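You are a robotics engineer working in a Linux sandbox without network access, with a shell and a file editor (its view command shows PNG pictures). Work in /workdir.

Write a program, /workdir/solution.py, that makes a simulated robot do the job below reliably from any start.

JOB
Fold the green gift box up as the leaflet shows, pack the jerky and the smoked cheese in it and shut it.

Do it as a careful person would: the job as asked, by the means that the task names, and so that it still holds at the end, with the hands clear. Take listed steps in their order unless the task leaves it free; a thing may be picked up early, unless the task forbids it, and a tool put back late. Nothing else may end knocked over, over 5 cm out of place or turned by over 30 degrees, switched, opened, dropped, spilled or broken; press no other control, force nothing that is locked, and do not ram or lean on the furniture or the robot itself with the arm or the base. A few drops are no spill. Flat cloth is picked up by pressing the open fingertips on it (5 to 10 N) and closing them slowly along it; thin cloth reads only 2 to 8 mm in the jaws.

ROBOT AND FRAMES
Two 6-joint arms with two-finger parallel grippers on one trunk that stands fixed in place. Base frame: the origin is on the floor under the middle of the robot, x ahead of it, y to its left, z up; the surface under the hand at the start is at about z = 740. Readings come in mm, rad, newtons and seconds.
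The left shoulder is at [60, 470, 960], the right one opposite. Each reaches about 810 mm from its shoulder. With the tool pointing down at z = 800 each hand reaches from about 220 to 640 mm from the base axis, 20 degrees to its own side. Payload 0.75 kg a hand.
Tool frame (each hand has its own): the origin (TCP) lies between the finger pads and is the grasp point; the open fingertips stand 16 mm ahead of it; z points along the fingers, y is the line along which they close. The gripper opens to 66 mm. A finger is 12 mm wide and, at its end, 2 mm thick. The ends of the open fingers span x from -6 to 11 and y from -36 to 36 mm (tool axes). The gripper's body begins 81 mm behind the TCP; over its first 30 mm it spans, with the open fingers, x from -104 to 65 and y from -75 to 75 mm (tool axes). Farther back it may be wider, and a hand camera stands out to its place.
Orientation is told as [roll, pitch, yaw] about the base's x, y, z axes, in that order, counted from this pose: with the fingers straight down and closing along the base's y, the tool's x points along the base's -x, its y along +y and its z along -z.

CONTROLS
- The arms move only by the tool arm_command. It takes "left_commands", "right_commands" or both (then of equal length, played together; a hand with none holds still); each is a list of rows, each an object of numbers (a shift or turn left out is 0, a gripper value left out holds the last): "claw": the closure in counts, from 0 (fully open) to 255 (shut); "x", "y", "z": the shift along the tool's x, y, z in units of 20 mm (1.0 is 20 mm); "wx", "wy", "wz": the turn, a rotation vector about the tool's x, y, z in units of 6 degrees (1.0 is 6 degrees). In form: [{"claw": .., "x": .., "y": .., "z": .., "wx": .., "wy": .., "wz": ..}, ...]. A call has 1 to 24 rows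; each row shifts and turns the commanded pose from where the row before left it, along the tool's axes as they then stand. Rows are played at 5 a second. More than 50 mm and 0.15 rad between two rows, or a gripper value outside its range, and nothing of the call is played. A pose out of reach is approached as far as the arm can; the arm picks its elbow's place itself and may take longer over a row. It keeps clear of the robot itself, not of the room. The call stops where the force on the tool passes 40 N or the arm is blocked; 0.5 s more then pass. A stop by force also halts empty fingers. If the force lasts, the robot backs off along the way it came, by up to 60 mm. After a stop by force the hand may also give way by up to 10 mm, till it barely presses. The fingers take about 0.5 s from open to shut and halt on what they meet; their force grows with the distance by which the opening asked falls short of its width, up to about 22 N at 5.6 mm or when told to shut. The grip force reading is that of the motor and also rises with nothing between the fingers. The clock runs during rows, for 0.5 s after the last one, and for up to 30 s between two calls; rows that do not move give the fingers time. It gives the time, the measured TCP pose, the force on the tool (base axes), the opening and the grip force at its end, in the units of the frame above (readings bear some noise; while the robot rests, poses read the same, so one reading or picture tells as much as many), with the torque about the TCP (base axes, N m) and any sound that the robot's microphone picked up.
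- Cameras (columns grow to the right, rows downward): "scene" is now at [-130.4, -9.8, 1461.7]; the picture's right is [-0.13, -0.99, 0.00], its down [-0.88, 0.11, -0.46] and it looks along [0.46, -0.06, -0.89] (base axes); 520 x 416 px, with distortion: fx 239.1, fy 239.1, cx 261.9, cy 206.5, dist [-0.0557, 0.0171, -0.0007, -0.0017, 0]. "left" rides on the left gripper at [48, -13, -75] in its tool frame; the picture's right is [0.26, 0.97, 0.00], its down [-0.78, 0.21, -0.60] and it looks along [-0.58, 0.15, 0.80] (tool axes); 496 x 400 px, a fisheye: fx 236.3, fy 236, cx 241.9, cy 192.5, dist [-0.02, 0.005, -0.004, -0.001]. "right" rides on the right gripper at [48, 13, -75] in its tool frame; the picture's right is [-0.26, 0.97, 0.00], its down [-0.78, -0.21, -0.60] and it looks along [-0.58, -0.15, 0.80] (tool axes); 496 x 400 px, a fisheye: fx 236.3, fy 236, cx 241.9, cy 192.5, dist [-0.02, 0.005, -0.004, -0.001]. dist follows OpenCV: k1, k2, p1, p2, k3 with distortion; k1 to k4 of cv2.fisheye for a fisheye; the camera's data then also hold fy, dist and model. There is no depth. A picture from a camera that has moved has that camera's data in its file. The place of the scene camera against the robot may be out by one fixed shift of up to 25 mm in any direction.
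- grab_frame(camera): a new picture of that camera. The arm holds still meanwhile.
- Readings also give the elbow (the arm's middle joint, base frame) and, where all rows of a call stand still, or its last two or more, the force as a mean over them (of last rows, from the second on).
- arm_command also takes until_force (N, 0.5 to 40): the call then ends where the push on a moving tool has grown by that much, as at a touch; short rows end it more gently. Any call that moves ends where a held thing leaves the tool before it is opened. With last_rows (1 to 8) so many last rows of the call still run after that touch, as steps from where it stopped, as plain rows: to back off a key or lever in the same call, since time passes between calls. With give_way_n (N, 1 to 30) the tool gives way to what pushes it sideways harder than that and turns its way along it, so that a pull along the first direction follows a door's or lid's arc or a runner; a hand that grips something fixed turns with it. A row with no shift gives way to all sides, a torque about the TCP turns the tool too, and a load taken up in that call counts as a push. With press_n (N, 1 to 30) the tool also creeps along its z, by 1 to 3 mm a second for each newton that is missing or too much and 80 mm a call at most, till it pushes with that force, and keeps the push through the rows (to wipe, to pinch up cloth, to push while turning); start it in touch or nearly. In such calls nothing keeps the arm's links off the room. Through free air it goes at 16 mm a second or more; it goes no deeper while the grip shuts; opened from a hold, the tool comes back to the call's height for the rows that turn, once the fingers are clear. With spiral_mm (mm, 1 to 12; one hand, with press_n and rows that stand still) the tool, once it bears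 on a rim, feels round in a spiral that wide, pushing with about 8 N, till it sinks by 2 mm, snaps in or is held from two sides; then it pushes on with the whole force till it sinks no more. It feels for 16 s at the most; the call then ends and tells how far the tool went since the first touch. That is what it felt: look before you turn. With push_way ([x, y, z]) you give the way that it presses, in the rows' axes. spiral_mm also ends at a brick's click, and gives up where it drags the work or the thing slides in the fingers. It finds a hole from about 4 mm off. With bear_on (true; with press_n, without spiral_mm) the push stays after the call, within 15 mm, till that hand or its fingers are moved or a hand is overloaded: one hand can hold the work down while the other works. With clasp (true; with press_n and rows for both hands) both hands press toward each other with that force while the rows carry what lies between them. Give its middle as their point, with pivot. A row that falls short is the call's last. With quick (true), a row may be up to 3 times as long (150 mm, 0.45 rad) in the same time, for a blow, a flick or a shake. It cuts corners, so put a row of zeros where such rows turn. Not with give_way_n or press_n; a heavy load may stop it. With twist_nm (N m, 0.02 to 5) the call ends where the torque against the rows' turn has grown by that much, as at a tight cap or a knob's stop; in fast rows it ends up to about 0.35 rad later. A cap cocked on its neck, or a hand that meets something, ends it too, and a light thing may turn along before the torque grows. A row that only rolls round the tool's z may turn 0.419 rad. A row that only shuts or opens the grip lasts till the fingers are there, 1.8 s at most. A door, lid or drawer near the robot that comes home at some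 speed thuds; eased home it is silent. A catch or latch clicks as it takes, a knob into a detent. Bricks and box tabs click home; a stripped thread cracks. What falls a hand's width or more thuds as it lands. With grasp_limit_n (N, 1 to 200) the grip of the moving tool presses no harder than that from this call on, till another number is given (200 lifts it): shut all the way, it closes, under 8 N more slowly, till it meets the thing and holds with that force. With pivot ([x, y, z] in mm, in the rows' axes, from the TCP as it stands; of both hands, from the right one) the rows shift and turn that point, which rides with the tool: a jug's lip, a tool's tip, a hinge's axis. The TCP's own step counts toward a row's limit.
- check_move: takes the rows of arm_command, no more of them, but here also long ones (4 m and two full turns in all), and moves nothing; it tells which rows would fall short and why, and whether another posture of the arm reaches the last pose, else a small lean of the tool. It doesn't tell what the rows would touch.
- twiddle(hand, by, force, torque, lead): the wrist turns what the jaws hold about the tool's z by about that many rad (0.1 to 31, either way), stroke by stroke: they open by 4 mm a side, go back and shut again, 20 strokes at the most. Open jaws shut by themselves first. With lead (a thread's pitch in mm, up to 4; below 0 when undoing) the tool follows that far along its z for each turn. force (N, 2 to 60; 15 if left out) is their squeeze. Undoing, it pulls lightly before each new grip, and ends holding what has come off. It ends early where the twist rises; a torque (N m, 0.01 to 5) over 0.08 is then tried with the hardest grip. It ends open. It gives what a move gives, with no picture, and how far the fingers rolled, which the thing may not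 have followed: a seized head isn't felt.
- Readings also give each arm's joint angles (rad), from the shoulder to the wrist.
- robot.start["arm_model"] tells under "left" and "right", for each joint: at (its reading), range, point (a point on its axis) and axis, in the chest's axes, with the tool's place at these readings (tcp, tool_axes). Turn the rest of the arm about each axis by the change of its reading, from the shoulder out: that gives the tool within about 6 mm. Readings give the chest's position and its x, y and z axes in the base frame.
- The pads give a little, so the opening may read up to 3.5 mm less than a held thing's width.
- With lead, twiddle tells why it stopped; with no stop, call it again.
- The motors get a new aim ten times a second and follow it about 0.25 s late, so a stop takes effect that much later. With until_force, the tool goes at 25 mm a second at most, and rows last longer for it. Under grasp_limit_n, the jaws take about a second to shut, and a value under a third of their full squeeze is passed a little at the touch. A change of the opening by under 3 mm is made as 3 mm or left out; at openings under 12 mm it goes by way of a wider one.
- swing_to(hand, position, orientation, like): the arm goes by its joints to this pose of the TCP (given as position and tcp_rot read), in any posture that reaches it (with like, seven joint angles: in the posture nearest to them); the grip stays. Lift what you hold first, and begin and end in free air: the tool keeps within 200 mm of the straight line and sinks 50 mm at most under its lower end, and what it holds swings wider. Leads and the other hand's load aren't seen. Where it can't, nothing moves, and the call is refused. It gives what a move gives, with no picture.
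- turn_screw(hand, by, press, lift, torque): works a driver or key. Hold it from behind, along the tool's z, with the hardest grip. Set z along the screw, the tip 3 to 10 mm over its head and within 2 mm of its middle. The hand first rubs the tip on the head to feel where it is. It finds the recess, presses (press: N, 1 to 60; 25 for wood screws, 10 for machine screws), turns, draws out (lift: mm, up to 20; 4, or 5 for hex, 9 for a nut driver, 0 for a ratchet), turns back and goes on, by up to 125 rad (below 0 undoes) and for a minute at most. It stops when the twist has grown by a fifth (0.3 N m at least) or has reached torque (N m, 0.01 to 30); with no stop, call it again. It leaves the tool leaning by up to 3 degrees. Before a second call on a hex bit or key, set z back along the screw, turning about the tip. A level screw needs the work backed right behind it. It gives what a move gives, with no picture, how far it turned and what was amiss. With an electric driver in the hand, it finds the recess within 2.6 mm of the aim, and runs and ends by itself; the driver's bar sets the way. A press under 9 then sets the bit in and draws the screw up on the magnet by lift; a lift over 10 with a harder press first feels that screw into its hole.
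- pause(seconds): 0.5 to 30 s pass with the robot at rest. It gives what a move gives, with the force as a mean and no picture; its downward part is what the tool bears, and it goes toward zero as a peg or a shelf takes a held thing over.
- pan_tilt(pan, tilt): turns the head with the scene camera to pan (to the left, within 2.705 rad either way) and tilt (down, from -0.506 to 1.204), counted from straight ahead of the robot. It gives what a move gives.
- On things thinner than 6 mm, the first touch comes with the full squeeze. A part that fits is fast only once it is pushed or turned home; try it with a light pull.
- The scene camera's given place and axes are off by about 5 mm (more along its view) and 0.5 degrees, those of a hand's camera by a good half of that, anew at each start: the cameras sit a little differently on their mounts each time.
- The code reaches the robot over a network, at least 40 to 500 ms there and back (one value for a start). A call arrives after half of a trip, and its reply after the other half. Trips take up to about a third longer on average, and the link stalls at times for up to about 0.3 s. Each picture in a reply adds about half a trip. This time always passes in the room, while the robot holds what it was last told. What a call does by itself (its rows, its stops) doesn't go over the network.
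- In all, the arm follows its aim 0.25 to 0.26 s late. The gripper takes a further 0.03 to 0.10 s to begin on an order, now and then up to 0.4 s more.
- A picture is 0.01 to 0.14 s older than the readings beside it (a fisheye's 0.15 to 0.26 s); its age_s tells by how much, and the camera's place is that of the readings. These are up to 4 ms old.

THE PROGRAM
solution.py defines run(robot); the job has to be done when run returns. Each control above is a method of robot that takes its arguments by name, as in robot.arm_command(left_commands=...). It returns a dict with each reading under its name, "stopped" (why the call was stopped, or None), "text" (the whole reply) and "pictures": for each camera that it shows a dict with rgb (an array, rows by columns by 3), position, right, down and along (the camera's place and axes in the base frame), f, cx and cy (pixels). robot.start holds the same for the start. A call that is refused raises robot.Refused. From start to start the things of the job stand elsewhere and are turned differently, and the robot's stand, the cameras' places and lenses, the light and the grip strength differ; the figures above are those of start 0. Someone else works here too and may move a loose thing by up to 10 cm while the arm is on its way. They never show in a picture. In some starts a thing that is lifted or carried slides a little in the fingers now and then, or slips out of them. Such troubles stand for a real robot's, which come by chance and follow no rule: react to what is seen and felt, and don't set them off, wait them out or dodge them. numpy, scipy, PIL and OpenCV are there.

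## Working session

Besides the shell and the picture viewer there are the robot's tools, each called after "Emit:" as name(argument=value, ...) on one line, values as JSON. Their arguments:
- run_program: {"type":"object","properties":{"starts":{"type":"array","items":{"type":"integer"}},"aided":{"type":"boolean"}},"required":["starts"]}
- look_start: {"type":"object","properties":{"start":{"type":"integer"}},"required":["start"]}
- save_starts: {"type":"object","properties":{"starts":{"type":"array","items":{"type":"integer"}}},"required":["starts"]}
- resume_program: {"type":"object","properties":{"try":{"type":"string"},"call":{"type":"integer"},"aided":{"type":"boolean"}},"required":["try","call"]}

Start 0 reads:
clock: 0.0
left_position: [287.7, 19.8, 1049.1]
left_tcp_rot: [0.021, 0.011, -0.005]
left_ft_force: [0.5, -0.4, 0.4]
left_wrist_torque: [0.02, 0.01, 0.02]
left_opening: 66.0
left_grip_force: 0.1
left_joint angles: [1.103, 0.6, 0.0, 0.719, 0.0, 1.847, 1.098]
left_elbow: [159.0, 275.2, 1173.9]
right_position: [395.2, -353.9, 1051.1]
right_tcp_rot: [-0.005, 0.018, 0.002]
right_ft_force: [-0.6, 0.4, -0.3]
right_wrist_torque: [-0.01, 0.06, 0.01]
right_opening: 66.0
right_grip_force: 0.0
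right_joint angles: [0.333, -0.003, 0.0, 1.606, 0.0, 1.557, 0.33]
right_elbow: [114.9, -451.1, 1259.9]
chest position: [-0.1, 0.1, 959.9]
chest axes: [[1.0, 0.0, 0.0], [0.0, 1.0, 0.0], [0.0, 0.0, 1.0]]
head pan, tilt: [-0.127, 1.087]
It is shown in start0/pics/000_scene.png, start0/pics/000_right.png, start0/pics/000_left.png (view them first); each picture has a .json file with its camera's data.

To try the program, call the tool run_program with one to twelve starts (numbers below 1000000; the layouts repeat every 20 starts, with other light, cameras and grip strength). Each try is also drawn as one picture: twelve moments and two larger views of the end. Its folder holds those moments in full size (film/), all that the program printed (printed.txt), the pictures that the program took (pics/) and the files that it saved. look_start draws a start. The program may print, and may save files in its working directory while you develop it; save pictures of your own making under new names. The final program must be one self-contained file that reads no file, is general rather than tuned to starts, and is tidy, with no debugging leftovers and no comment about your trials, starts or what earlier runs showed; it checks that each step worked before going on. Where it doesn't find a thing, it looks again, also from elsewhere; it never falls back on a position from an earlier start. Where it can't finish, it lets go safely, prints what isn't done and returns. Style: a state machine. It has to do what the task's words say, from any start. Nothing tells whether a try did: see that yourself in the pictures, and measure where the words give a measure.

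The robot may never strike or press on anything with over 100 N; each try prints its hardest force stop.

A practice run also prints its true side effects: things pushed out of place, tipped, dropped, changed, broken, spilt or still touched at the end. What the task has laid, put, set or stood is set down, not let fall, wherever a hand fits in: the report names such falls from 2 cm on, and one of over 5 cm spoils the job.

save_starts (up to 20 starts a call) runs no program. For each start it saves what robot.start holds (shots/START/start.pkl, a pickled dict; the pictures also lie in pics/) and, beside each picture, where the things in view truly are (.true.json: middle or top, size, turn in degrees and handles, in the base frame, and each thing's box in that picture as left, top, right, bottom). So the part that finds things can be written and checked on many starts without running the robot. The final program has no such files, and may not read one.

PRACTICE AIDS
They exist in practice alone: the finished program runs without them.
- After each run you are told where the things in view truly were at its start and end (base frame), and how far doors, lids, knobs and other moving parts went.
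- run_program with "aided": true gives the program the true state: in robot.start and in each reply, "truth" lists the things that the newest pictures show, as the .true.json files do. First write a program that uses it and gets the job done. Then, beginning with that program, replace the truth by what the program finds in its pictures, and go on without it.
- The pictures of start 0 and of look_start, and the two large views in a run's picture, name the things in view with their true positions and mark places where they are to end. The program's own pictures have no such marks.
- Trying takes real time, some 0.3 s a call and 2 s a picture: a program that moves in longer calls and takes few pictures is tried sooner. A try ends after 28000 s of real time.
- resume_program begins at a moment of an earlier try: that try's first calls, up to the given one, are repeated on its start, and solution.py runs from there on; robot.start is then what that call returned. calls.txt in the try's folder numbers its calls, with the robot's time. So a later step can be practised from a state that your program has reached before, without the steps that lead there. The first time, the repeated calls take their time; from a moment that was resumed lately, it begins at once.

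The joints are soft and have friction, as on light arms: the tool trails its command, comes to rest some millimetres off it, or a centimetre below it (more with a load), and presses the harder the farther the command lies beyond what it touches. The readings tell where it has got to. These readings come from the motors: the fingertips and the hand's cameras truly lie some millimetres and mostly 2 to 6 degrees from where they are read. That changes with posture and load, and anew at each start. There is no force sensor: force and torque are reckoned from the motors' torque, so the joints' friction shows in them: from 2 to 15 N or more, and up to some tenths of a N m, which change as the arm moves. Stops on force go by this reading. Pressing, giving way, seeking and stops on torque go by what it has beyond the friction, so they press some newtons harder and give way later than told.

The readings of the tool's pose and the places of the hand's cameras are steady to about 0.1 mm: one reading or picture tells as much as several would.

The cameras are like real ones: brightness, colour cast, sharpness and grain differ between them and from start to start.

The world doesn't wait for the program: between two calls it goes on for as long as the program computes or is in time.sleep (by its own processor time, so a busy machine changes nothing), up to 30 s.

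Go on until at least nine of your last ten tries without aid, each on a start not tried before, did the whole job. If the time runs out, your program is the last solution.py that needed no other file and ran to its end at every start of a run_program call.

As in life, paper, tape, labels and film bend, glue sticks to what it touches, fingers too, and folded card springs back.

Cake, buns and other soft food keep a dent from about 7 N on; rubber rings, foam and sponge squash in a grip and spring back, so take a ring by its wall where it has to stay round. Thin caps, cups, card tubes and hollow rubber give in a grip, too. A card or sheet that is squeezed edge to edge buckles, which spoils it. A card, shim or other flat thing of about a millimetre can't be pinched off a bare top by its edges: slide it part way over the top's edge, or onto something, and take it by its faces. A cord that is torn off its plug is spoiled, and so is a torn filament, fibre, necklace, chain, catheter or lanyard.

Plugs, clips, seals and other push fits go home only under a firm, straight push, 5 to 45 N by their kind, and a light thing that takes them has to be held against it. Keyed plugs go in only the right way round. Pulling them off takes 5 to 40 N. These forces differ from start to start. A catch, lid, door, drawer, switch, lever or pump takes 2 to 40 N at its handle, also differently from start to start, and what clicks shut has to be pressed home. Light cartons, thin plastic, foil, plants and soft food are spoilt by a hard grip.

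```bash
cd /workdir; ls -laR . | head -50; cat start0/pics/*.json; nproc; free -g; python3 -c "import sys,cv2,numpy,scipy;print(sys.version,cv2.__version__,numpy.__version__,scipy.__version__)"
```

```text
.:
total 16
drwxr-xr-x  4 agent agent 4096 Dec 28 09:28 .
drwxr-xr-x 22 root  root  4096 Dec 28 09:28 ..
drwxr-xr-x  2 agent agent 4096 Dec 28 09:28 pics
drwxr-xr-x  3 agent agent 4096 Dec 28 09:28 start0

./pics:
total 8
drwxr-xr-x 2 agent agent 4096 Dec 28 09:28 .
drwxr-xr-x 4 agent agent 4096 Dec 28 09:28 ..

./start0:
total 12
drwxr-xr-x 3 agent agent 4096 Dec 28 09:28 .
drwxr-xr-x 4 agent agent 4096 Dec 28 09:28 ..
drwxr-xr-x 2 agent agent 4096 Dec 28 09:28 pics

./start0/pics:
total 868
drwxr-xr-x 2 agent agent   4096 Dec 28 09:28 .
drwxr-xr-x 3 agent agent   4096 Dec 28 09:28 ..
-rw-r--r-- 1 agent agent    265 Jan  1  1970 000_left.json
-rw-r--r-- 1 agent agent 280525 Jan  1  1970 000_left.png
-rw-r--r-- 1 agent agent    272 Jan  1  1970 000_right.json
-rw-r--r-- 1 agent agent 298823 Jan  1  1970 000_right.png
-rw-r--r-- 1 agent agent    276 Jan  1  1970 000_scene.json
-rw-r--r-- 1 agent agent 285014 Jan  1  1970 000_scene.png
{"position": [240.9, 5.5, 1124.4], "right": [-0.2513, 0.9677, 0.0218], "down": [0.7823, 0.1898, 0.5933], "along": [0.57, 0.1662, -0.8047], "f": 236.3, "cx": 241.9, "cy": 192.5, "fy": 236.0, "dist": [-0.02, 0.005, -0.004, -0.001], "model": "fisheye", "age_s": 0.193}{"position": [348.8, -342.1, 1125.5], "right": [0.2542, 0.9671, -0.0095], "down": [0.7855, -0.2007, 0.5855], "along": [0.5642, -0.1563, -0.8107], "f": 236.3, "cx": 241.9, "cy": 192.5, "fy": 236.0, "dist": [-0.02, 0.005, -0.004, -0.001], "model": "fisheye", "age_s": 0.239}{"position": [-130.4, -9.8, 1461.7], "right": [-0.1263, -0.992, 0.0], "down": [-0.8783, 0.1118, -0.4648], "along":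 [0.4611, -0.0587, -0.8854], "f": 239.1, "cx": 261.9, "cy": 206.5, "fy": 239.1, "dist": [-0.0557, 0.0171, -0.0007, -0.0017, 0], "model": "radial", "age_s": 0.022}2
               total        used        free      shared  buff/cache   available
Mem:               3           0           3           0           0           3
Swap:              0           0           0
3.13.15 (main, Aug  5 2026, 12:25:43) [GCC 15.3.0] 4.12.0 2.3.5 1.16.1
```

View /workdir/start0/pics/000_scene.png

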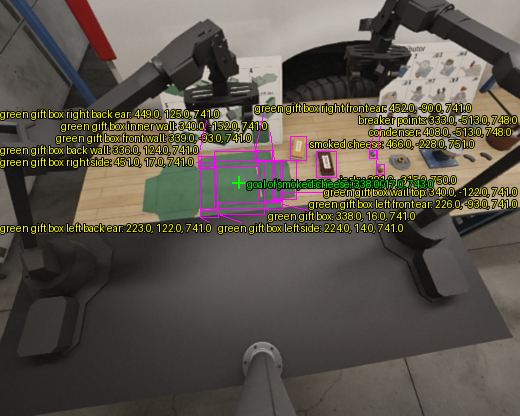

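View /workdir/start0/pics/000_right.png

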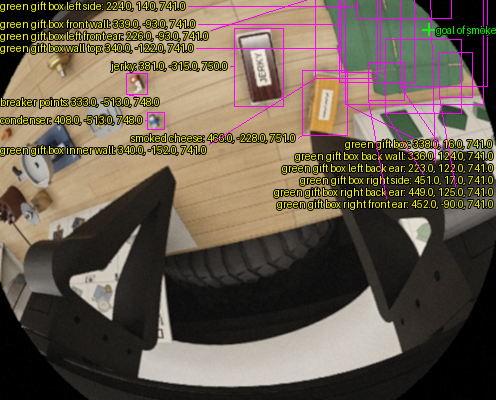

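View /workdir/start0/pics/000_left.png

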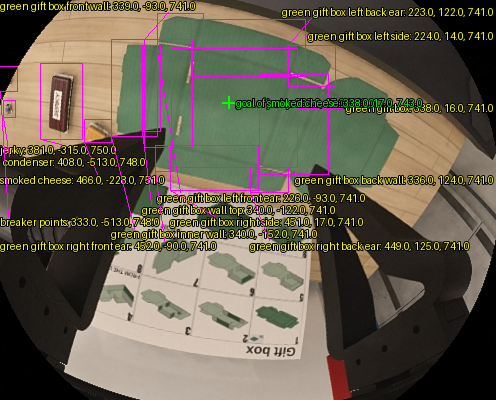

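Emit:
save_starts(starts=[0,1,2,3,4,5,6,7,8,9,10,11,12,13,14,15,16,17,18,19])

```text
shots/0: start.pkl, pics/000_scene.true.json, pics/000_right.true.json, pics/000_left.true.json
shots/1: start.pkl, pics/000_scene.true.json, pics/000_right.true.json, pics/000_left.true.json
shots/2: start.pkl, pics/000_scene.true.json, pics/000_right.true.json, pics/000_left.true.json
shots/3: start.pkl, pics/000_scene.true.json, pics/000_right.true.json, pics/000_left.true.json
shots/4: start.pkl, pics/000_scene.true.json, pics/000_right.true.json, pics/000_left.true.json
shots/5: start.pkl, pics/000_scene.true.json, pics/000_right.true.json, pics/000_left.true.json
shots/6: start.pkl, pics/000_scene.true.json, pics/000_right.true.json, pics/000_left.true.json
shots/7: start.pkl, pics/000_scene.true.json, pics/000_right.true.json, pics/000_left.true.json
shots/8: start.pkl, pics/000_scene.true.json, pics/000_right.true.json, pics/000_left.true.json
shots/9: start.pkl, pics/000_scene.true.json, pics/000_right.true.json, pics/000_left.true.json
shots/10: start.pkl, pics/000_scene.true.json, pics/000_right.true.json, pics/000_left.true.json
shots/11: start.pkl, pics/000_scene.true.json, pics/000_right.true.json, pics/000_left.true.json
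shots/12: start.pkl, pics/000_scene.true.json, pics/000_right.true.json, pics/000_left.true.json
shots/13: start.pkl, pics/000_scene.true.json, pics/000_right.true.json, pics/000_left.true.json
shots/14: start.pkl, pics/000_scene.true.json, pics/000_right.true.json, pics/000_left.true.json
shots/15: start.pkl, pics/000_scene.true.json, pics/000_right.true.json, pics/000_left.true.json
shots/16: start.pkl, pics/000_scene.true.json, pics/000_right.true.json, pics/000_left.true.json
shots/17: start.pkl, pics/000_scene.true.json, pics/000_right.true.json, pics/000_left.true.json
shots/18: start.pkl, pics/000_scene.true.json, pics/000_right.true.json, pics/000_left.true.json
shots/19: start.pkl, pics/000_scene.true.json, pics/000_right.true.json, pics/000_left.true.json
```

```bash
cd /workdir; ls shots/0 shots/0/pics; cat shots/0/pics/000_scene.true.json; echo; python3 -c "
import pickle
d=pickle.load(open('shots/0/start.pkl','rb'))
for k,v in d.items():
    if k=='pictures':
        for c,p in v.items(): print(c,{a:(b if a!='rgb' else b.shape) for a,b in p.items()})
    else: print(k,':',v)
"
```

```text
shots/0:
pics
start.pkl

shots/0/pics:
000_left.json
000_left.png
000_left.true.json
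000_right.json
000_right.png
000_right.true.json
000_scene.json
000_scene.png
000_scene.true.json
{"time_s": 0.0, "things": [{"name": "green gift box", "centre": [338.0, 16.0, 741.0], "size": [173.0, 163.0, 3.0], "yaw": 1.0, "tilt": 0, "foot_top_z": [740.0, 743.0], "box": [214, 161, 264, 208]}, {"name": "jerky", "centre": [381.0, -315.0, 750.0], "size": [112.0, 50.0, 20.0], "yaw": 174.0, "tilt": 0, "foot_top_z": [740.0, 760.0], "box": [316, 151, 336, 177]}, {"name": "green gift box inside", "top": [338.0, 17.0, 743.0], "size": [146.0, 126.0], "yaw": 1.0}, {"name": "smoked cheese", "centre": [466.0, -228.0, 751.0], "size": [100.0, 44.0, 22.0], "yaw": 161.0, "tilt": 0, "foot_top_z": [740.0, 762.0], "box": [290, 136, 306, 160]}, {"name": "green gift box left side", "centre": [224.0, 14.0, 741.0], "moves": "turns", "axis": [-0.02, 1.0, 0.0], "pivot": [251.0, 14.0, 741.0], "now": -0.0, "shut_open": [90.0, 0.0], "box": [218, 202, 264, 214]}, {"name": "green gift box back wall", "centre": [336.0, 124.0, 741.0], "moves": "turns", "axis": [1.0, 0.02, 0.0], "pivot": [336.0, 97.0, 741.0], "now": -0.0, "shut_open": [90.0, 0.0], "box": [200, 166, 217, 210]}, {"name": "green gift box left back ear", "centre": [223.0, 122.0, 741.0], "handles": [[233.0, 144.0, 741.0]], "moves": "turns", "axis": [1.0, 0.02, 0.0], "pivot": [223.0, 92.0, 741.0], "now": 0.0, "shut_open": [90.0, 0.0], "box": [200, 208, 218, 217]}, {"name": "green gift box front wall", "centre": [339.0, -93.0, 741.0], "moves": "turns", "axis": [-1.0, -0.02, 0.0], "pivot": [339.0, -66.0, 741.0], "now": -0.0, "shut_open": [90.0, 0.0], "box": [258, 160, 280, 202]}, {"name": "green gift box left front ear", "centre": [226.0, -93.0, 741.0], "handles": [[237.0, -116.0, 741.0]], "moves": "turns", "axis": [-1.0, -0.02, 0.0], "pivot":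 [225.0, -64.0, 741.0], "now": -0.0, "shut_open": [90.0, 0.0], "box": [264, 201, 282, 209]}, {"name": "condenser", "centre": [408.0, -513.0, 748.0], "size": [16.0, 24.0, 17.0], "yaw": -90.0, "tilt": 0, "foot_top_z": [740.0, 757.0], "box": [369, 150, 376, 158]}, {"name": "green gift box wall top", "centre": [340.0, -122.0, 741.0], "moves": "turns", "axis": [-1.0, -0.02, 0.0], "pivot": [340.0, -119.0, 741.0], "now": -0.0, "shut_open": [90.0, 0.0], "box": [272, 161, 282, 200]}, {"name": "breaker points", "centre": [333.0, -513.0, 748.0], "size": [14.0, 28.0, 17.0], "yaw": -90.0, "tilt": 0, "foot_top_z": [740.0, 757.0], "box": [376, 164, 384, 174]}, {"name": "green gift box right side", "centre": [451.0, 17.0, 741.0], "moves": "turns", "axis": [0.02, -1.0, 0.0], "pivot": [424.0, 17.0, 741.0], "now": -0.0, "shut_open": [90.0, 0.0], "box": [214, 151, 257, 166]}, {"name": "green gift box inner wall", "centre": [340.0, -152.0, 741.0], "handles": [[340.0, -170.0, 741.0]], "moves": "turns", "axis": [-1.0, -0.02, 0.0], "pivot": [340.0, -126.0, 741.0], "now": -0.0, "shut_open": [90.0, 0.0], "box": [274, 160, 296, 199]}, {"name": "green gift box right back ear", "centre": [449.0, 125.0, 741.0], "handles": [[444.0, 148.0, 741.0]], "moves": "turns", "axis": [1.0, 0.02, 0.0], "pivot": [450.0, 96.0, 741.0], "now": 0.0, "shut_open": [90.0, 0.0], "box": [198, 156, 215, 168]}, {"name": "green gift box right front ear", "centre": [452.0, -90.0, 741.0], "handles": [[448.0, -113.0, 741.0]], "moves": "turns", "axis": [-1.0, -0.02, 0.0], "pivot": [453.0, -61.0, 741.0], "now": -0.0, "shut_open": [90.0, 0.0], "box": [255, 150, 272, 161]}]}
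stopped : None
text : clock: 0.0
left_position: [287.7, 19.8, 1049.1]
left_tcp_rot: [0.021, 0.011, -0.005]
left_ft_force: [0.5, -0.4, 0.4]
left_wrist_torque: [0.02, 0.01, 0.02]
left_opening: 66.0
left_grip_force: 0.1
left_joint angles: [1.103, 0.6, 0.0, 0.719, 0.0, 1.847, 1.098]
left_elbow: [159.0, 275.2, 1173.9]
right_position: [395.2, -353.9, 1051.1]
right_tcp_rot: [-0.005, 0.018, 0.002]
right_ft_force: [-0.6, 0.4, -0.3]
right_wrist_torque: [-0.01, 0.06, 0.01]
right_opening: 66.0
right_grip_force: 0.0
right_joint angles: [0.333, -0.003, 0.0, 1.606, 0.0, 1.557, 0.33]
right_elbow: [114.9, -451.1, 1259.9]
chest position: [-0.1, 0.1, 959.9]
chest axes: [[1.0, 0.0, 0.0], [0.0, 1.0, 0.0], [0.0, 0.0, 1.0]]
head pan, tilt: [-0.127, 1.087]
clock : 0.0
left_position : [287.7, 19.8, 1049.1]
left_tcp_rot : [0.021, 0.011, -0.005]
left_ft_force : [0.5, -0.4, 0.4]
left_wrist_torque : [0.02, 0.01, 0.02]
left_opening : 66.0
left_grip_force : 0.1
left_joint angles : [1.103, 0.6, 0.0, 0.719, 0.0, 1.847, 1.098]
left_elbow : [159.0, 275.2, 1173.9]
right_position : [395.2, -353.9, 1051.1]
right_tcp_rot : [-0.005, 0.018, 0.002]
right_ft_force : [-0.6, 0.4, -0.3]
right_wrist_torque : [-0.01, 0.06, 0.01]
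right_opening : 66.0
right_grip_force : 0.0
right_joint angles : [0.333, -0.003, 0.0, 1.606, 0.0, 1.557, 0.33]
right_elbow : [114.9, -451.1, 1259.9]
chest position : [-0.1, 0.1, 959.9]
chest axes : [[1.0, 0.0, 0.0], [0.0, 1.0, 0.0], [0.0, 0.0, 1.0]]
head pan, tilt : [-0.127, 1.087]
scene {'position': array([-130.4,   -9.8, 1461.7]), 'right': array([-0.1263, -0.992 ,  0.    ]), 'down': array([-0.8783,  0.1118, -0.4648]), 'along': array([ 0.4611, -0.0587, -0.8854]), 'f': 239.1, 'cx': 261.9, 'cy': 206.5, 'fy': 239.1, 'dist': array([-0.0557,  0.0171, -0.0007, -0.0017,  0.    ]), 'model': 'radial', 'age_s': 0.022, 'rgb': (416, 520, 3)}
right {'position': array([ 348.8, -342.1, 1125.5]), 'right': array([ 0.2542,  0.9671, -0.0095]), 'down': array([ 0.7855, -0.2007,  0.5855]), 'along': array([ 0.5642, -0.1563, -0.8107]), 'f': 236.3, 'cx': 241.9, 'cy': 192.5, 'fy': 236.0, 'dist': array([-0.02 ,  0.005, -0.004, -0.001]), 'model': 'fisheye', 'age_s': 0.239, 'rgb': (400, 496, 3)}
left {'position': array([ 240.9,    5.5, 1124.4]), 'right': array([-0.2513,  0.9677,  0.0218]), 'down': array([0.7823, 0.1898, 0.5933]), 'along': array([ 0.57  ,  0.1662, -0.8047]), 'f': 236.3, 'cx': 241.9, 'cy': 192.5, 'fy': 236.0, 'dist': array([-0.02 ,  0.005, -0.004, -0.001]), 'model': 'fisheye', 'age_s': 0.193, 'rgb': (400, 496, 3)}
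arm_model : {'left': {'at': [1.10235, 0.60022, 0.0, 0.71838, 0.00087, 1.84621, 1.09729], 'range': [[-3.05433, 3.05433], [-1.81514, 1.22173], [0.0, 0.0], [0.03491, 3.10669], [-3.05433, 3.05433], [-1.8326, 2.19911], [-3.05433, 3.05433]], 'point': [[60.0, 470.0, -48.1], [60.0, 470.0, 0.0], [60.0, 470.0, 0.0], [158.7, 275.0, 213.9], [246.1, 102.2, 263.8], [289.8, 15.7, 288.8], [288.6, 17.9, 184.1]], 'axis': [[0.0, 0.0, -1.0], [0.8923, 0.4514, 0.0], [0.0, 0.0, 0.0], [0.8923, 0.4514, 0.0], [-0.4372, 0.8641, -0.2495], [0.8924, 0.4512, -0.0008], [0.0112, -0.0203, 0.9997]], 'slides': [False, False, False, False, False, False, False], 'tcp': [287.7, 19.8, 89.1], 'tool_axes': [[-0.9999, 0.0044, 0.0105], [0.0046, 0.9998, 0.0202], [-0.0104, 0.0203, -0.9997]]}, 'right': {'at': [0.33301, -0.00314, 0.0, 1.6057, 0.0007, 1.55753, 0.32987], 'range': [[-3.05433, 3.05433], [-1.81514, 1.22173], [0.0, 0.0], [0.03491, 3.10669], [-3.05433, 3.05433], [-1.8326, 2.19911], [-3.05433, 3.05433]], 'point': [[60.0, -470.0, -48.0], [60.0, -470.0, 0.0], [60.0, -470.0, 0.0], [115.4, -450.9, 300.2], [304.3, -385.5, 293.9], [398.7, -352.9, 290.7], [396.9, -353.4, 186.0]], 'axis': [[0.0, 0.0, 1.0], [-0.3268, 0.9451, 0.0], [0.0, 0.0, 0.0], [-0.3268, 0.9451, 0.0], [0.9446, 0.3267, -0.0317], [-0.3268, 0.9451, 0.0008], [-0.0177, -0.0053, -0.9998]], 'slides': [False, False, False, False, False, False, False], 'tcp': [395.3, -353.9, 91.0], 'tool_axes': [[-0.9999, -0.0023, 0.0169], [-0.0024, 1.0, -0.0053], [-0.0169, -0.0053, -0.9998]]}}
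```

```bash
cd /workdir; python3 -c "
import cv2,numpy as np,pickle,json
ims=[]
for s in range(20):
    d=pickle.load(open(f'shots/{s}/start.pkl','rb'))
    im=d['pictures']['scene']['rgb'][:,:,::-1].copy()
    cv2.putText(im,str(s),(5,30),0,1,(0,0,255),2)
    ims.append(im[:300])
cv2.imwrite('m_scene_a.png',np.vstack([np.hstack(ims[i:i+3]) for i in range(0,12,3)]))
ims.append(ims[0]*0)
cv2.imwrite('m_scene_b.png',np.vstack([np.hstack(ims[i:i+3]) for i in range(12,21,3)]))
for s in range(20):
    T={}
    for c in ['scene','left','right']:
        for t in json.load(open(f'shots/{s}/pics/000_{c}.true.json'))['things']: T[t['name']]=t
    print(s, [(n,t.get('centre'),t.get('size'),t.get('yaw')) for n,t in T.items() if n in('green gift box','jerky','smoked cheese')], [n for n in T if 'gift' not in n and n not in('jerky','smoked cheese')])
"
```

```text
0 [('green gift box', [338.0, 16.0, 741.0], [173.0, 163.0, 3.0], 1.0), ('jerky', [381.0, -315.0, 750.0], [112.0, 50.0, 20.0], 174.0), ('smoked cheese', [466.0, -228.0, 751.0], [100.0, 44.0, 22.0], 161.0)] ['condenser', 'breaker points']
1 [('green gift box', [339.0, 35.0, 741.0], [173.0, 163.0, 3.0], 9.0), ('jerky', [518.0, -200.0, 750.0], [112.0, 50.0, 20.0], -66.0), ('smoked cheese', [321.0, -227.0, 751.0], [100.0, 44.0, 22.0], 83.0)] []
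2 [('green gift box', [382.0, 94.0, 741.0], [173.0, 163.0, 3.0], 20.0), ('jerky', [320.0, -180.0, 750.0], [112.0, 50.0, 20.0], 87.0), ('smoked cheese', [598.0, -156.0, 751.0], [100.0, 44.0, 22.0], 160.0)] []
3 [('green gift box', [334.0, 18.0, 741.0], [173.0, 163.0, 3.0], -8.0), ('jerky', [313.0, -262.0, 750.0], [112.0, 50.0, 20.0], -88.0), ('smoked cheese', [438.0, -240.0, 751.0], [100.0, 44.0, 22.0], 173.0)] ['breaker points', 'condenser']
4 [('green gift box', [378.0, 199.0, 741.0], [173.0, 163.0, 3.0], -2.0), ('jerky', [394.0, -148.0, 750.0], [112.0, 50.0, 20.0], -162.0), ('smoked cheese', [546.0, -33.0, 751.0], [100.0, 44.0, 22.0], -76.0)] ['distributor shaft', 'breaker plate', 'distributor leaflet', 'distributor cap']
5 [('green gift box', [329.0, 157.0, 741.0], [173.0, 163.0, 3.0], 3.0), ('jerky', [382.0, -124.0, 750.0], [112.0, 50.0, 20.0], 7.0), ('smoked cheese', [379.0, -197.0, 751.0], [100.0, 44.0, 22.0], -177.0)] []
6 [('green gift box', [393.0, 84.0, 741.0], [173.0, 163.0, 3.0], 1.0), ('jerky', [466.0, -140.0, 750.0], [112.0, 50.0, 20.0], 14.0), ('smoked cheese', [627.0, -161.0, 751.0], [100.0, 44.0, 22.0], -142.0)] []
7 [('green gift box', [329.0, 76.0, 741.0], [173.0, 163.0, 3.0], 6.0), ('jerky', [423.0, -313.0, 750.0], [112.0, 50.0, 20.0], -79.0), ('smoked cheese', [565.0, -160.0, 751.0], [100.0, 44.0, 22.0], -154.0)] ['condenser', 'breaker points']
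8 [('green gift box', [442.0, -16.0, 741.0], [173.0, 163.0, 3.0], 12.0), ('jerky', [332.0, -260.0, 750.0], [112.0, 50.0, 20.0], 179.0), ('smoked cheese', [609.0, -287.0, 751.0], [100.0, 44.0, 22.0], -98.0)] ['breaker points']
9 [('green gift box', [357.0, 15.0, 741.0], [173.0, 163.0, 3.0], -20.0), ('jerky', [308.0, -310.0, 750.0], [112.0, 50.0, 20.0], -88.0), ('smoked cheese', [414.0, -237.0, 751.0], [100.0, 44.0, 22.0], -37.0)] []
10 [('green gift box', [362.0, 168.0, 741.0], [173.0, 163.0, 3.0], -1.0), ('jerky', [419.0, -137.0, 750.0], [112.0, 50.0, 20.0], 114.0), ('smoked cheese', [544.0, -160.0, 751.0], [100.0, 44.0, 22.0], -41.0)] ['distributor shaft', 'breaker plate']
11 [('green gift box', [418.0, 87.0, 741.0], [173.0, 163.0, 3.0], -4.0), ('jerky', [390.0, -183.0, 750.0], [112.0, 50.0, 20.0], 19.0), ('smoked cheese', [534.0, -140.0, 751.0], [100.0, 44.0, 22.0], 24.0)] ['breaker points']
12 [('green gift box', [387.0, 146.0, 741.0], [173.0, 163.0, 3.0], 29.0), ('jerky', [523.0, -157.0, 750.0], [112.0, 50.0, 20.0], 108.0), ('smoked cheese', [369.0, -165.0, 751.0], [100.0, 44.0, 22.0], 170.0)] ['distributor shaft', 'distributor cap']
13 [('green gift box', [321.0, 39.0, 741.0], [173.0, 163.0, 3.0], -23.0), ('jerky', [266.0, -216.0, 750.0], [112.0, 50.0, 20.0], -43.0), ('smoked cheese', [485.0, -276.0, 751.0], [100.0, 44.0, 22.0], 18.0)] []
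14 [('green gift box', [298.0, -4.0, 741.0], [173.0, 163.0, 3.0], 5.0), ('jerky', [436.0, -297.0, 750.0], [112.0, 50.0, 20.0], 106.0), ('smoked cheese', [262.0, -292.0, 751.0], [100.0, 44.0, 22.0], 80.0)] []
15 [('green gift box', [317.0, 232.0, 741.0], [173.0, 163.0, 3.0], 26.0), ('jerky', [321.0, -73.0, 750.0], [112.0, 50.0, 20.0], 23.0), ('smoked cheese', [520.0, -81.0, 751.0], [100.0, 44.0, 22.0], 135.0)] []
16 [('green gift box', [408.0, 60.0, 741.0], [173.0, 163.0, 3.0], 33.0), ('jerky', [283.0, -248.0, 750.0], [112.0, 50.0, 20.0], 110.0), ('smoked cheese', [600.0, -241.0, 751.0], [100.0, 44.0, 22.0], 132.0)] []
17 [('green gift box', [436.0, 96.0, 741.0], [173.0, 163.0, 3.0], 32.0), ('jerky', [370.0, -135.0, 750.0], [112.0, 50.0, 20.0], -71.0), ('smoked cheese', [512.0, -261.0, 751.0], [100.0, 44.0, 22.0], 23.0)] []
18 [('green gift box', [335.0, 45.0, 741.0], [173.0, 163.0, 3.0], -9.0), ('jerky', [395.0, -370.0, 750.0], [112.0, 50.0, 20.0], 150.0), ('smoked cheese', [558.0, -249.0, 751.0], [100.0, 44.0, 22.0], -68.0)] ['breaker points', 'condenser']
19 [('green gift box', [422.0, 92.0, 741.0], [173.0, 163.0, 3.0], 7.0), ('jerky', [462.0, -203.0, 750.0], [112.0, 50.0, 20.0], -70.0), ('smoked cheese', [619.0, -72.0, 751.0], [100.0, 44.0, 22.0], 5.0)] []
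```

View /workdir/m_scene_a.png

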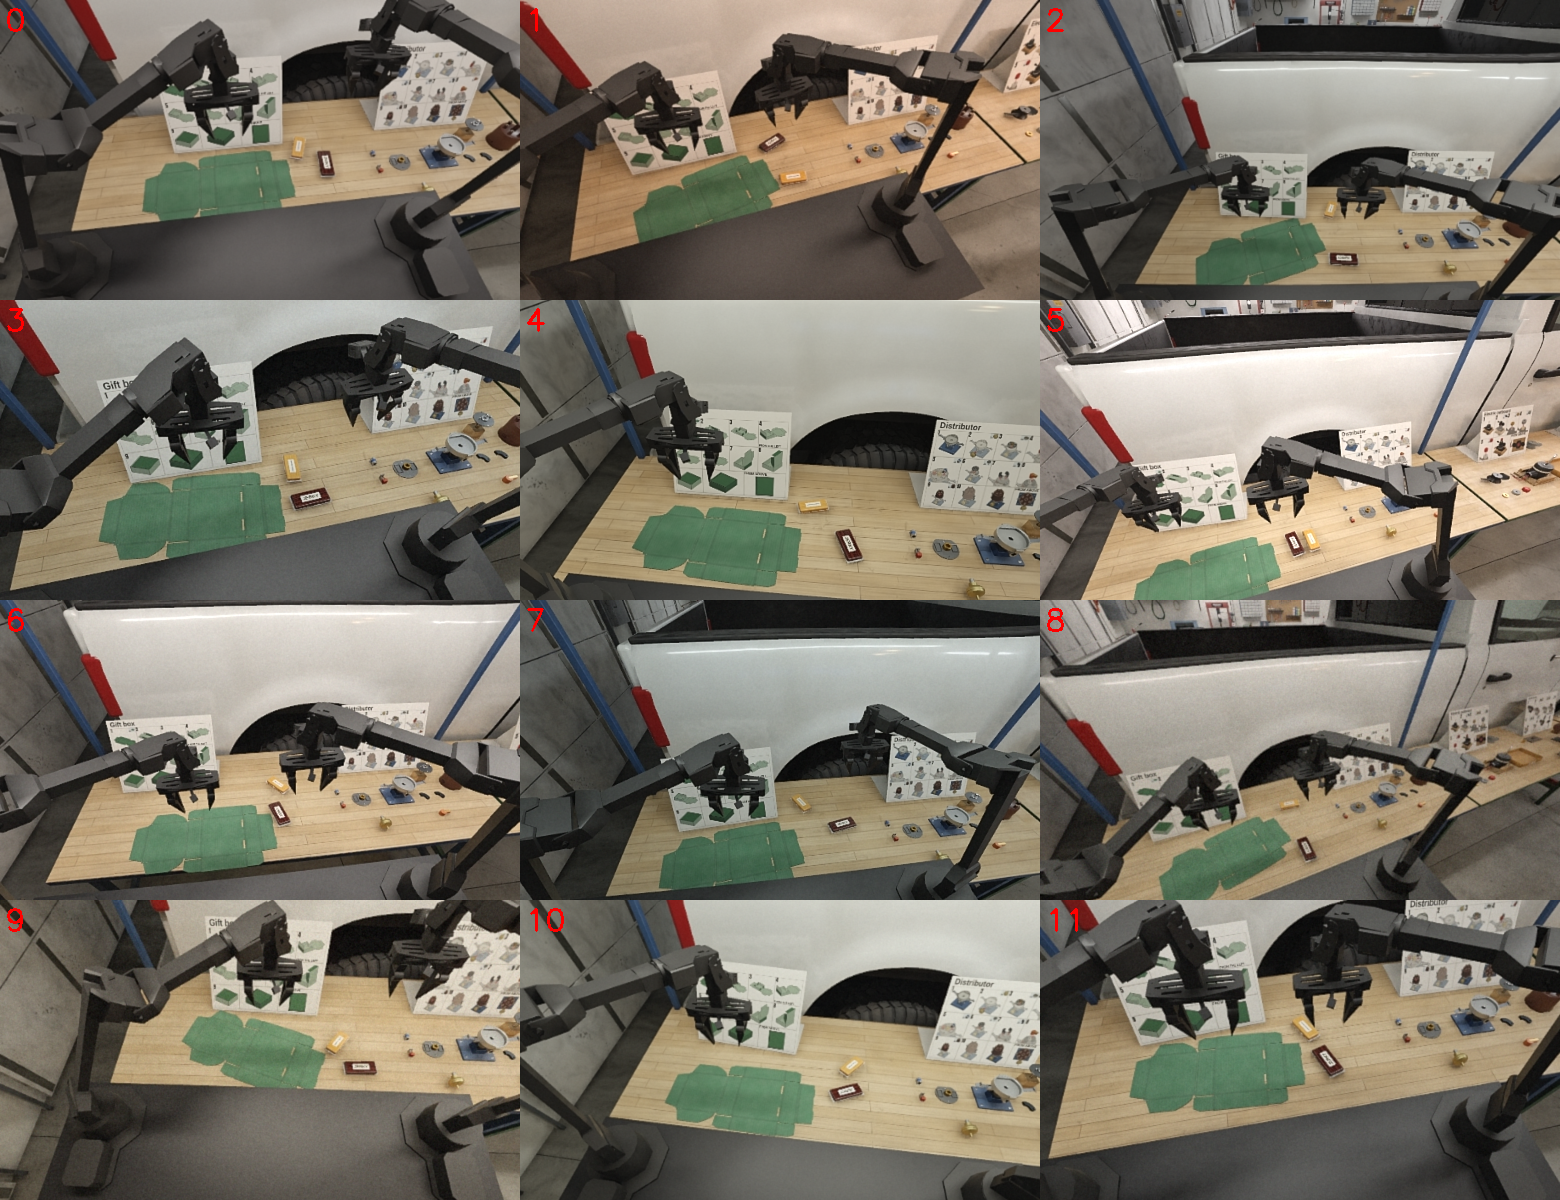

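View /workdir/m_scene_b.png

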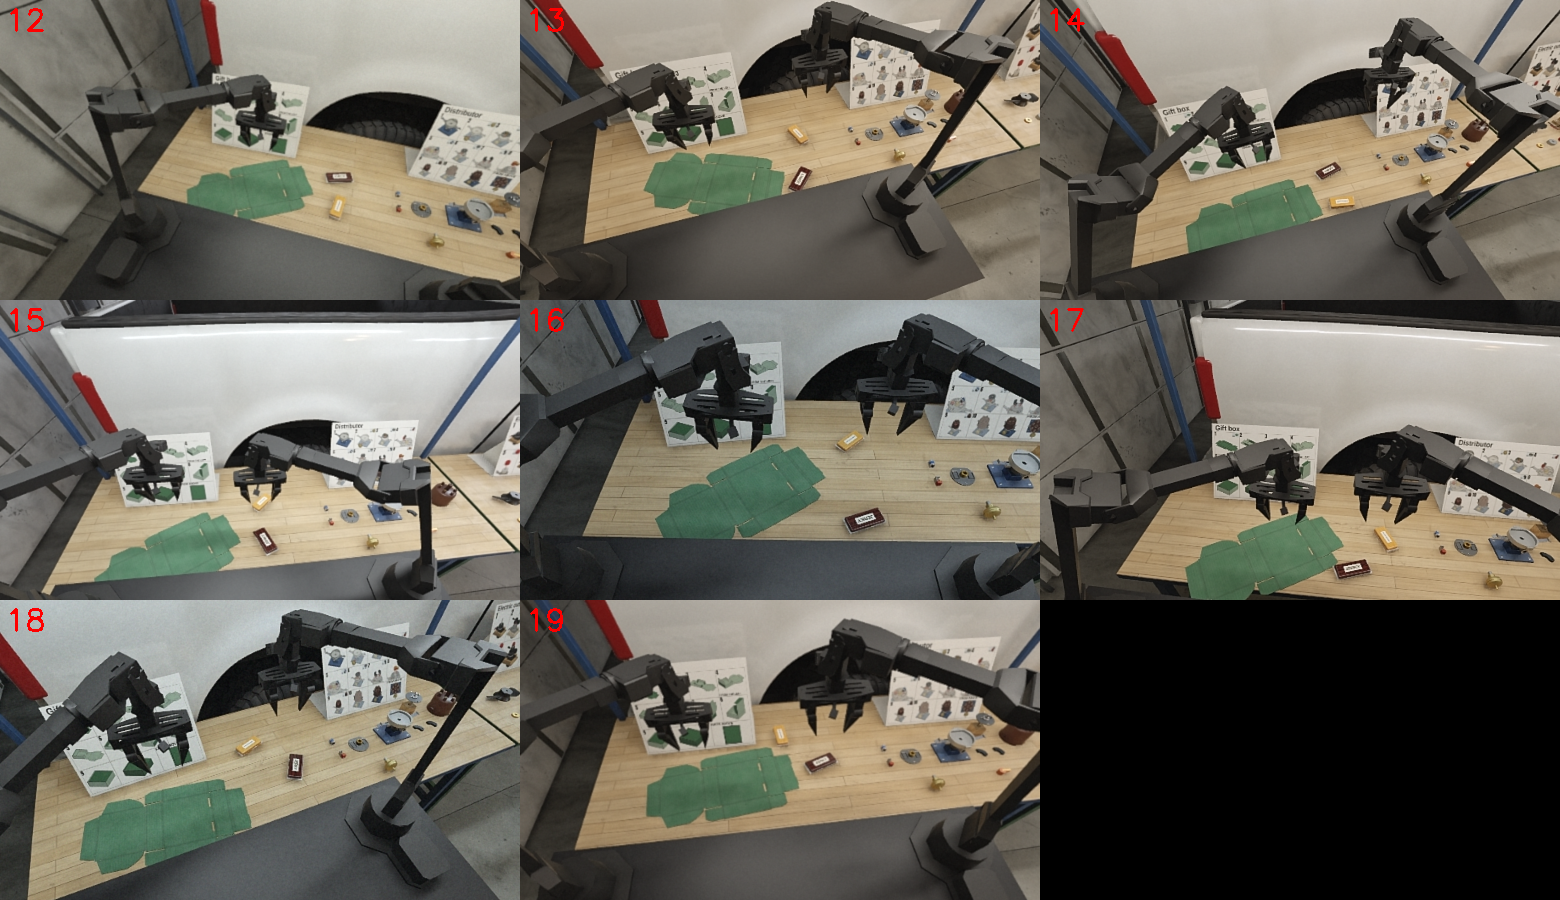

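```bash
cd /workdir; python3 -c "
import cv2,numpy as np,pickle,json
import collections
A=collections.defaultdict(list)
for s in range(20):
    T={}
    for c in ['scene','left','right']:
        for t in json.load(open(f'shots/{s}/pics/000_{c}.true.json'))['things']: T[t['name']]=t
    b=T['green gift box']; 
    ax=np.array(T['green gift box left side']['pivot'])-np.array(T['green gift box right side']['pivot'])
    yaw=np.arctan2(-ax[1],-ax[0])
    R=np.array([[np.cos(yaw),np.sin(yaw),0],[-np.sin(yaw),np.cos(yaw),0],[0,0,1]])
    c=np.array(b['centre']); c[2]=740
    for n,t in T.items():
        if 'pivot' in t and 'gift' in n:
            A[n].append(np.r_[R@(np.array(t['centre'])-c),R@(np.array(t['pivot'])-c),R@np.array(t['axis']),R@(np.array(t['handles'][0])-c) if 'handles' in t else [0,0,0],t['shut_open']])
        elif 'leaflet' in n : print(s,n,t)
np.set_printoptions(precision=1,suppress=True,linewidth=200)
for n,a in A.items(): print(n,len(a),np.mean(a,0), np.std(a,0).max())
"
```

```text
4 distributor leaflet {'name': 'distributor leaflet', 'centre': [677.0, -625.0, 873.0], 'size': [420.0, 193.0, 265.0], 'yaw': -90.0, 'tilt': 0, 'foot_top_z': [740.0, 1005.0], 'box': [183, 182, 433, 377]}Traceback (most recent call last):
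  File "<string>", line 10, in <module>
    ax=np.array(T['green gift box left side']['pivot'])-np.array(T['green gift box right side']['pivot'])
                ~^^^^^^^^^^^^^^^^^^^^^^^^^^^^
KeyError: 'green gift box left side'
```

```bash
cd /workdir; python3 -c "
import cv2,numpy as np,pickle,json
ims=[]
for s in [0,2,4,6,8,11,16,17,19]:
    d=pickle.load(open(f'shots/{s}/start.pkl','rb'))
    im=d['pictures']['left']['rgb'][::-1,::-1,::-1].copy()
    cv2.putText(im,str(s),(5,30),0,1,(0,0,255),2)
    ims.append(im)
cv2.imwrite('m_left.png',np.vstack([np.hstack(ims[i:i+3]) for i in range(0,9,3)]))
"
```

```text
(no output)
```

View /workdir/m_left.png

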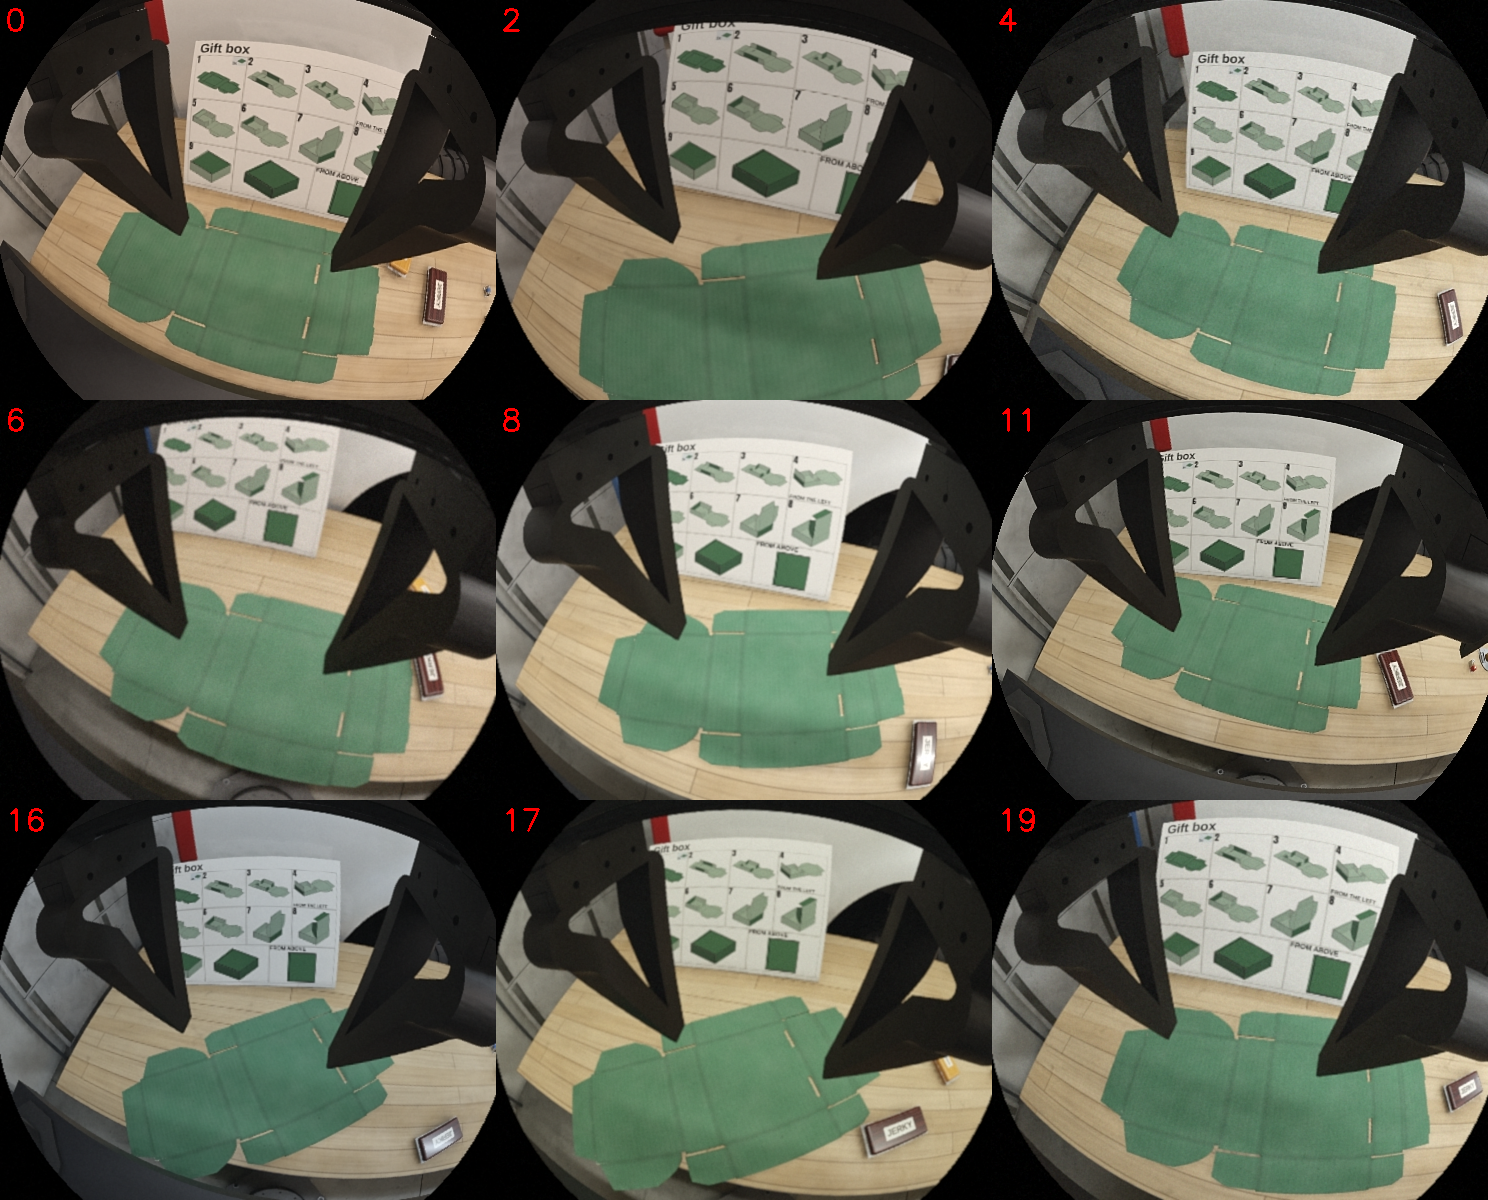

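```bash
cd /workdir; mkdir -p dev; cat > dev/geo.py <<'E'
import numpy as np,json,collections
A=collections.defaultdict(list)
for s in range(20):
    T={}
    for c in ['scene','left','right']:
        for t in json.load(open(f'shots/{s}/pics/000_{c}.true.json'))['things']: T[t['name']]=t
    b=T['green gift box']; 
    yaw=np.radians(b['yaw'])
    R=np.array([[np.cos(yaw),np.sin(yaw),0],[-np.sin(yaw),np.cos(yaw),0],[0,0,1]])
    c=np.array(b['centre']); c[2]=740
    for n,t in T.items():
        if 'pivot' in t and 'gift' in n:
            A[n].append(np.r_[R@(np.array(t['centre'])-c),R@(np.array(t['pivot'])-c),R@np.array(t['axis']),R@(np.array(t['handles'][0])-c) if 'handles' in t else [0,0,0],t['shut_open']])
        elif 'gift' in n and s==0 or 'leaflet' in n : print(s,n,t)
np.set_printoptions(precision=1,suppress=True,linewidth=200)
for n,a in A.items(): print(n,len(a),np.mean(a,0), np.std(a,0).max().round(1))
E
python3 dev/geo.py
cat > solution.py <<'E'
import numpy as np, os, sys, json
from scipy.spatial.transform import Rotation as Rot
R0=np.diag([-1.,1,-1])
def pose(r,h):
    return np.array(r[h+'_position'],float), Rot.from_euler('xyz',r[h+'_tcp_rot']).as_matrix()@R0
def rows_to(p0,R0_,p1,R1,step=40,astep=0.13):
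    rv=Rot.from_matrix(R0_.T@R1).as_rotvec()
    n=int(max(1,np.ceil(np.linalg.norm(p1-p0)/step),np.ceil(np.linalg.norm(rv)/astep)))
    rows=[];R=R0_.copy()
    for i in range(n):
        d=R.T@(p1-p0)/n/20; w=np.degrees(rv/n)/6
        rows.append(dict(x=d[0],y=d[1],z=d[2],wx=w[0],wy=w[1],wz=w[2]))
        R=R@Rot.from_rotvec(rv/n).as_matrix()
    return [{k:float(v) for k,v in r.items()} for r in rows]
def run(robot):
    print(os.getcwd(), os.listdir('.'), os.path.exists('/workdir/dev'))
    r=robot.start
    print([k for k in r]); print([m for m in dir(robot) if not m.startswith('_')])
    for t in r['truth']: print(t)
    p,R=pose(r,'left')
    for (x,y,z,pit) in [(420,100,960,-40),(480,130,920,-45),(480,0,920,-45),(500,130,860,-45),(500,0,860,-45)]:
        p1=np.array([x,y,z],float); R1=Rot.from_euler('xyz',[0,pit,-15],degrees=True).as_matrix()@R0
        r=robot.arm_command(left_commands=rows_to(p,R,p1,R1))
        print(p1,r['text'], list(r['pictures']))
        p,R=p1,R1
        r=robot.grab_frame(camera='left')
    print(r['text'])
E
```

```text
0 green gift box {'name': 'green gift box', 'centre': [338.0, 16.0, 741.0], 'size': [173.0, 163.0, 3.0], 'yaw': 1.0, 'tilt': 0, 'foot_top_z': [740.0, 743.0], 'box': [345, -50, 483, 104]}
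0 green gift box inside {'name': 'green gift box inside', 'top': [338.0, 17.0, 743.0], 'size': [146.0, 126.0], 'yaw': 1.0}
4 distributor leaflet {'name': 'distributor leaflet', 'centre': [677.0, -625.0, 873.0], 'size': [420.0, 193.0, 265.0], 'yaw': -90.0, 'tilt': 0, 'foot_top_z': [740.0, 1005.0], 'box': [183, 182, 433, 377]}
5 gift box leaflet {'name': 'gift box leaflet', 'centre': [695.0, 254.0, 873.0], 'size': [420.0, 193.0, 265.0], 'yaw': -96.0, 'tilt': 0, 'foot_top_z': [740.0, 1005.0], 'box': [319, 202, 447, 350]}
9 gift box leaflet {'name': 'gift box leaflet', 'centre': [654.0, 34.0, 873.0], 'size': [420.0, 193.0, 265.0], 'yaw': -93.0, 'tilt': 0, 'foot_top_z': [740.0, 1005.0], 'box': [326, 127, 474, 339]}
green gift box left side 19 [-113.2   -0.1    1.   -86.6   -0.     1.    -0.     1.     0.     0.     0.     0.    90.     0. ] 0.6
green gift box back wall 20 [ -0.1 108.2   1.   -0.1  81.7   1.    1.    0.    0.    0.    0.    0.   90.    0. ] 0.5
green gift box left back ear 20 [-113.1  107.6    1.  -113.8   78.2    1.     1.     0.     0.  -102.6  130.1    1.    90.     0. ] 0.8
green gift box front wall 19 [   0.1 -108.3    1.     0.1  -81.6    1.    -1.    -0.     0.     0.     0.     0.    90.     0. ] 0.7
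green gift box left front ear 18 [-112.8 -107.6    1.  -113.8  -78.3    1.    -1.    -0.     0.  -102.3 -130.3    1.    90.     0. ] 0.9
green gift box wall top 17 [   0.3 -138.     1.     0.2 -134.7    1.    -1.    -0.     0.     0.     0.     0.    90.     0. ] 0.9
green gift box right side 20 [113.1   0.2   1.   86.5   0.1   1.    0.   -1.    0.    0.    0.    0.   90.    0. ] 0.8
green gift box inner wall 17 [   0.1 -167.6    1.     0.  -141.3    1.    -1.    -0.     0.    -0.  -185.7    1.    90.     0. ] 1.1
green gift box right back ear 19 [112.9 107.6   1.  113.6  78.3   1.    1.    0.    0.  108.6 130.4   1.   90.    0. ] 0.8
green gift box right front ear 14 [ 113.1 -107.5    1.   113.9  -78.     1.    -1.    -0.     0.   109.1 -130.1    1.    90.     0. ] 0.9
green gift box lid 15 [ -0.2 211.5   1.   -0.2 134.7   1.    1.    0.    0.    0.    0.    0.   90.    0. ] 1.2
green gift box right lid wing 9 [101.8 214.8   1.   81.5 211.7   1.    0.   -1.    0.  118.4 227.7   1.   90.    0. ] 1.1
green gift box left lid wing 11 [-102.3  214.9    1.   -81.8  211.5    1.     0.     1.     0.  -118.9  227.3    1.    90.     0. ] 1.3
green gift box lid flap 2 [  0.4 309.3   1.    0.6 287.7   1.    1.   -0.    0.    0.8 324.4   1.   90.    0. ] 0.5
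```

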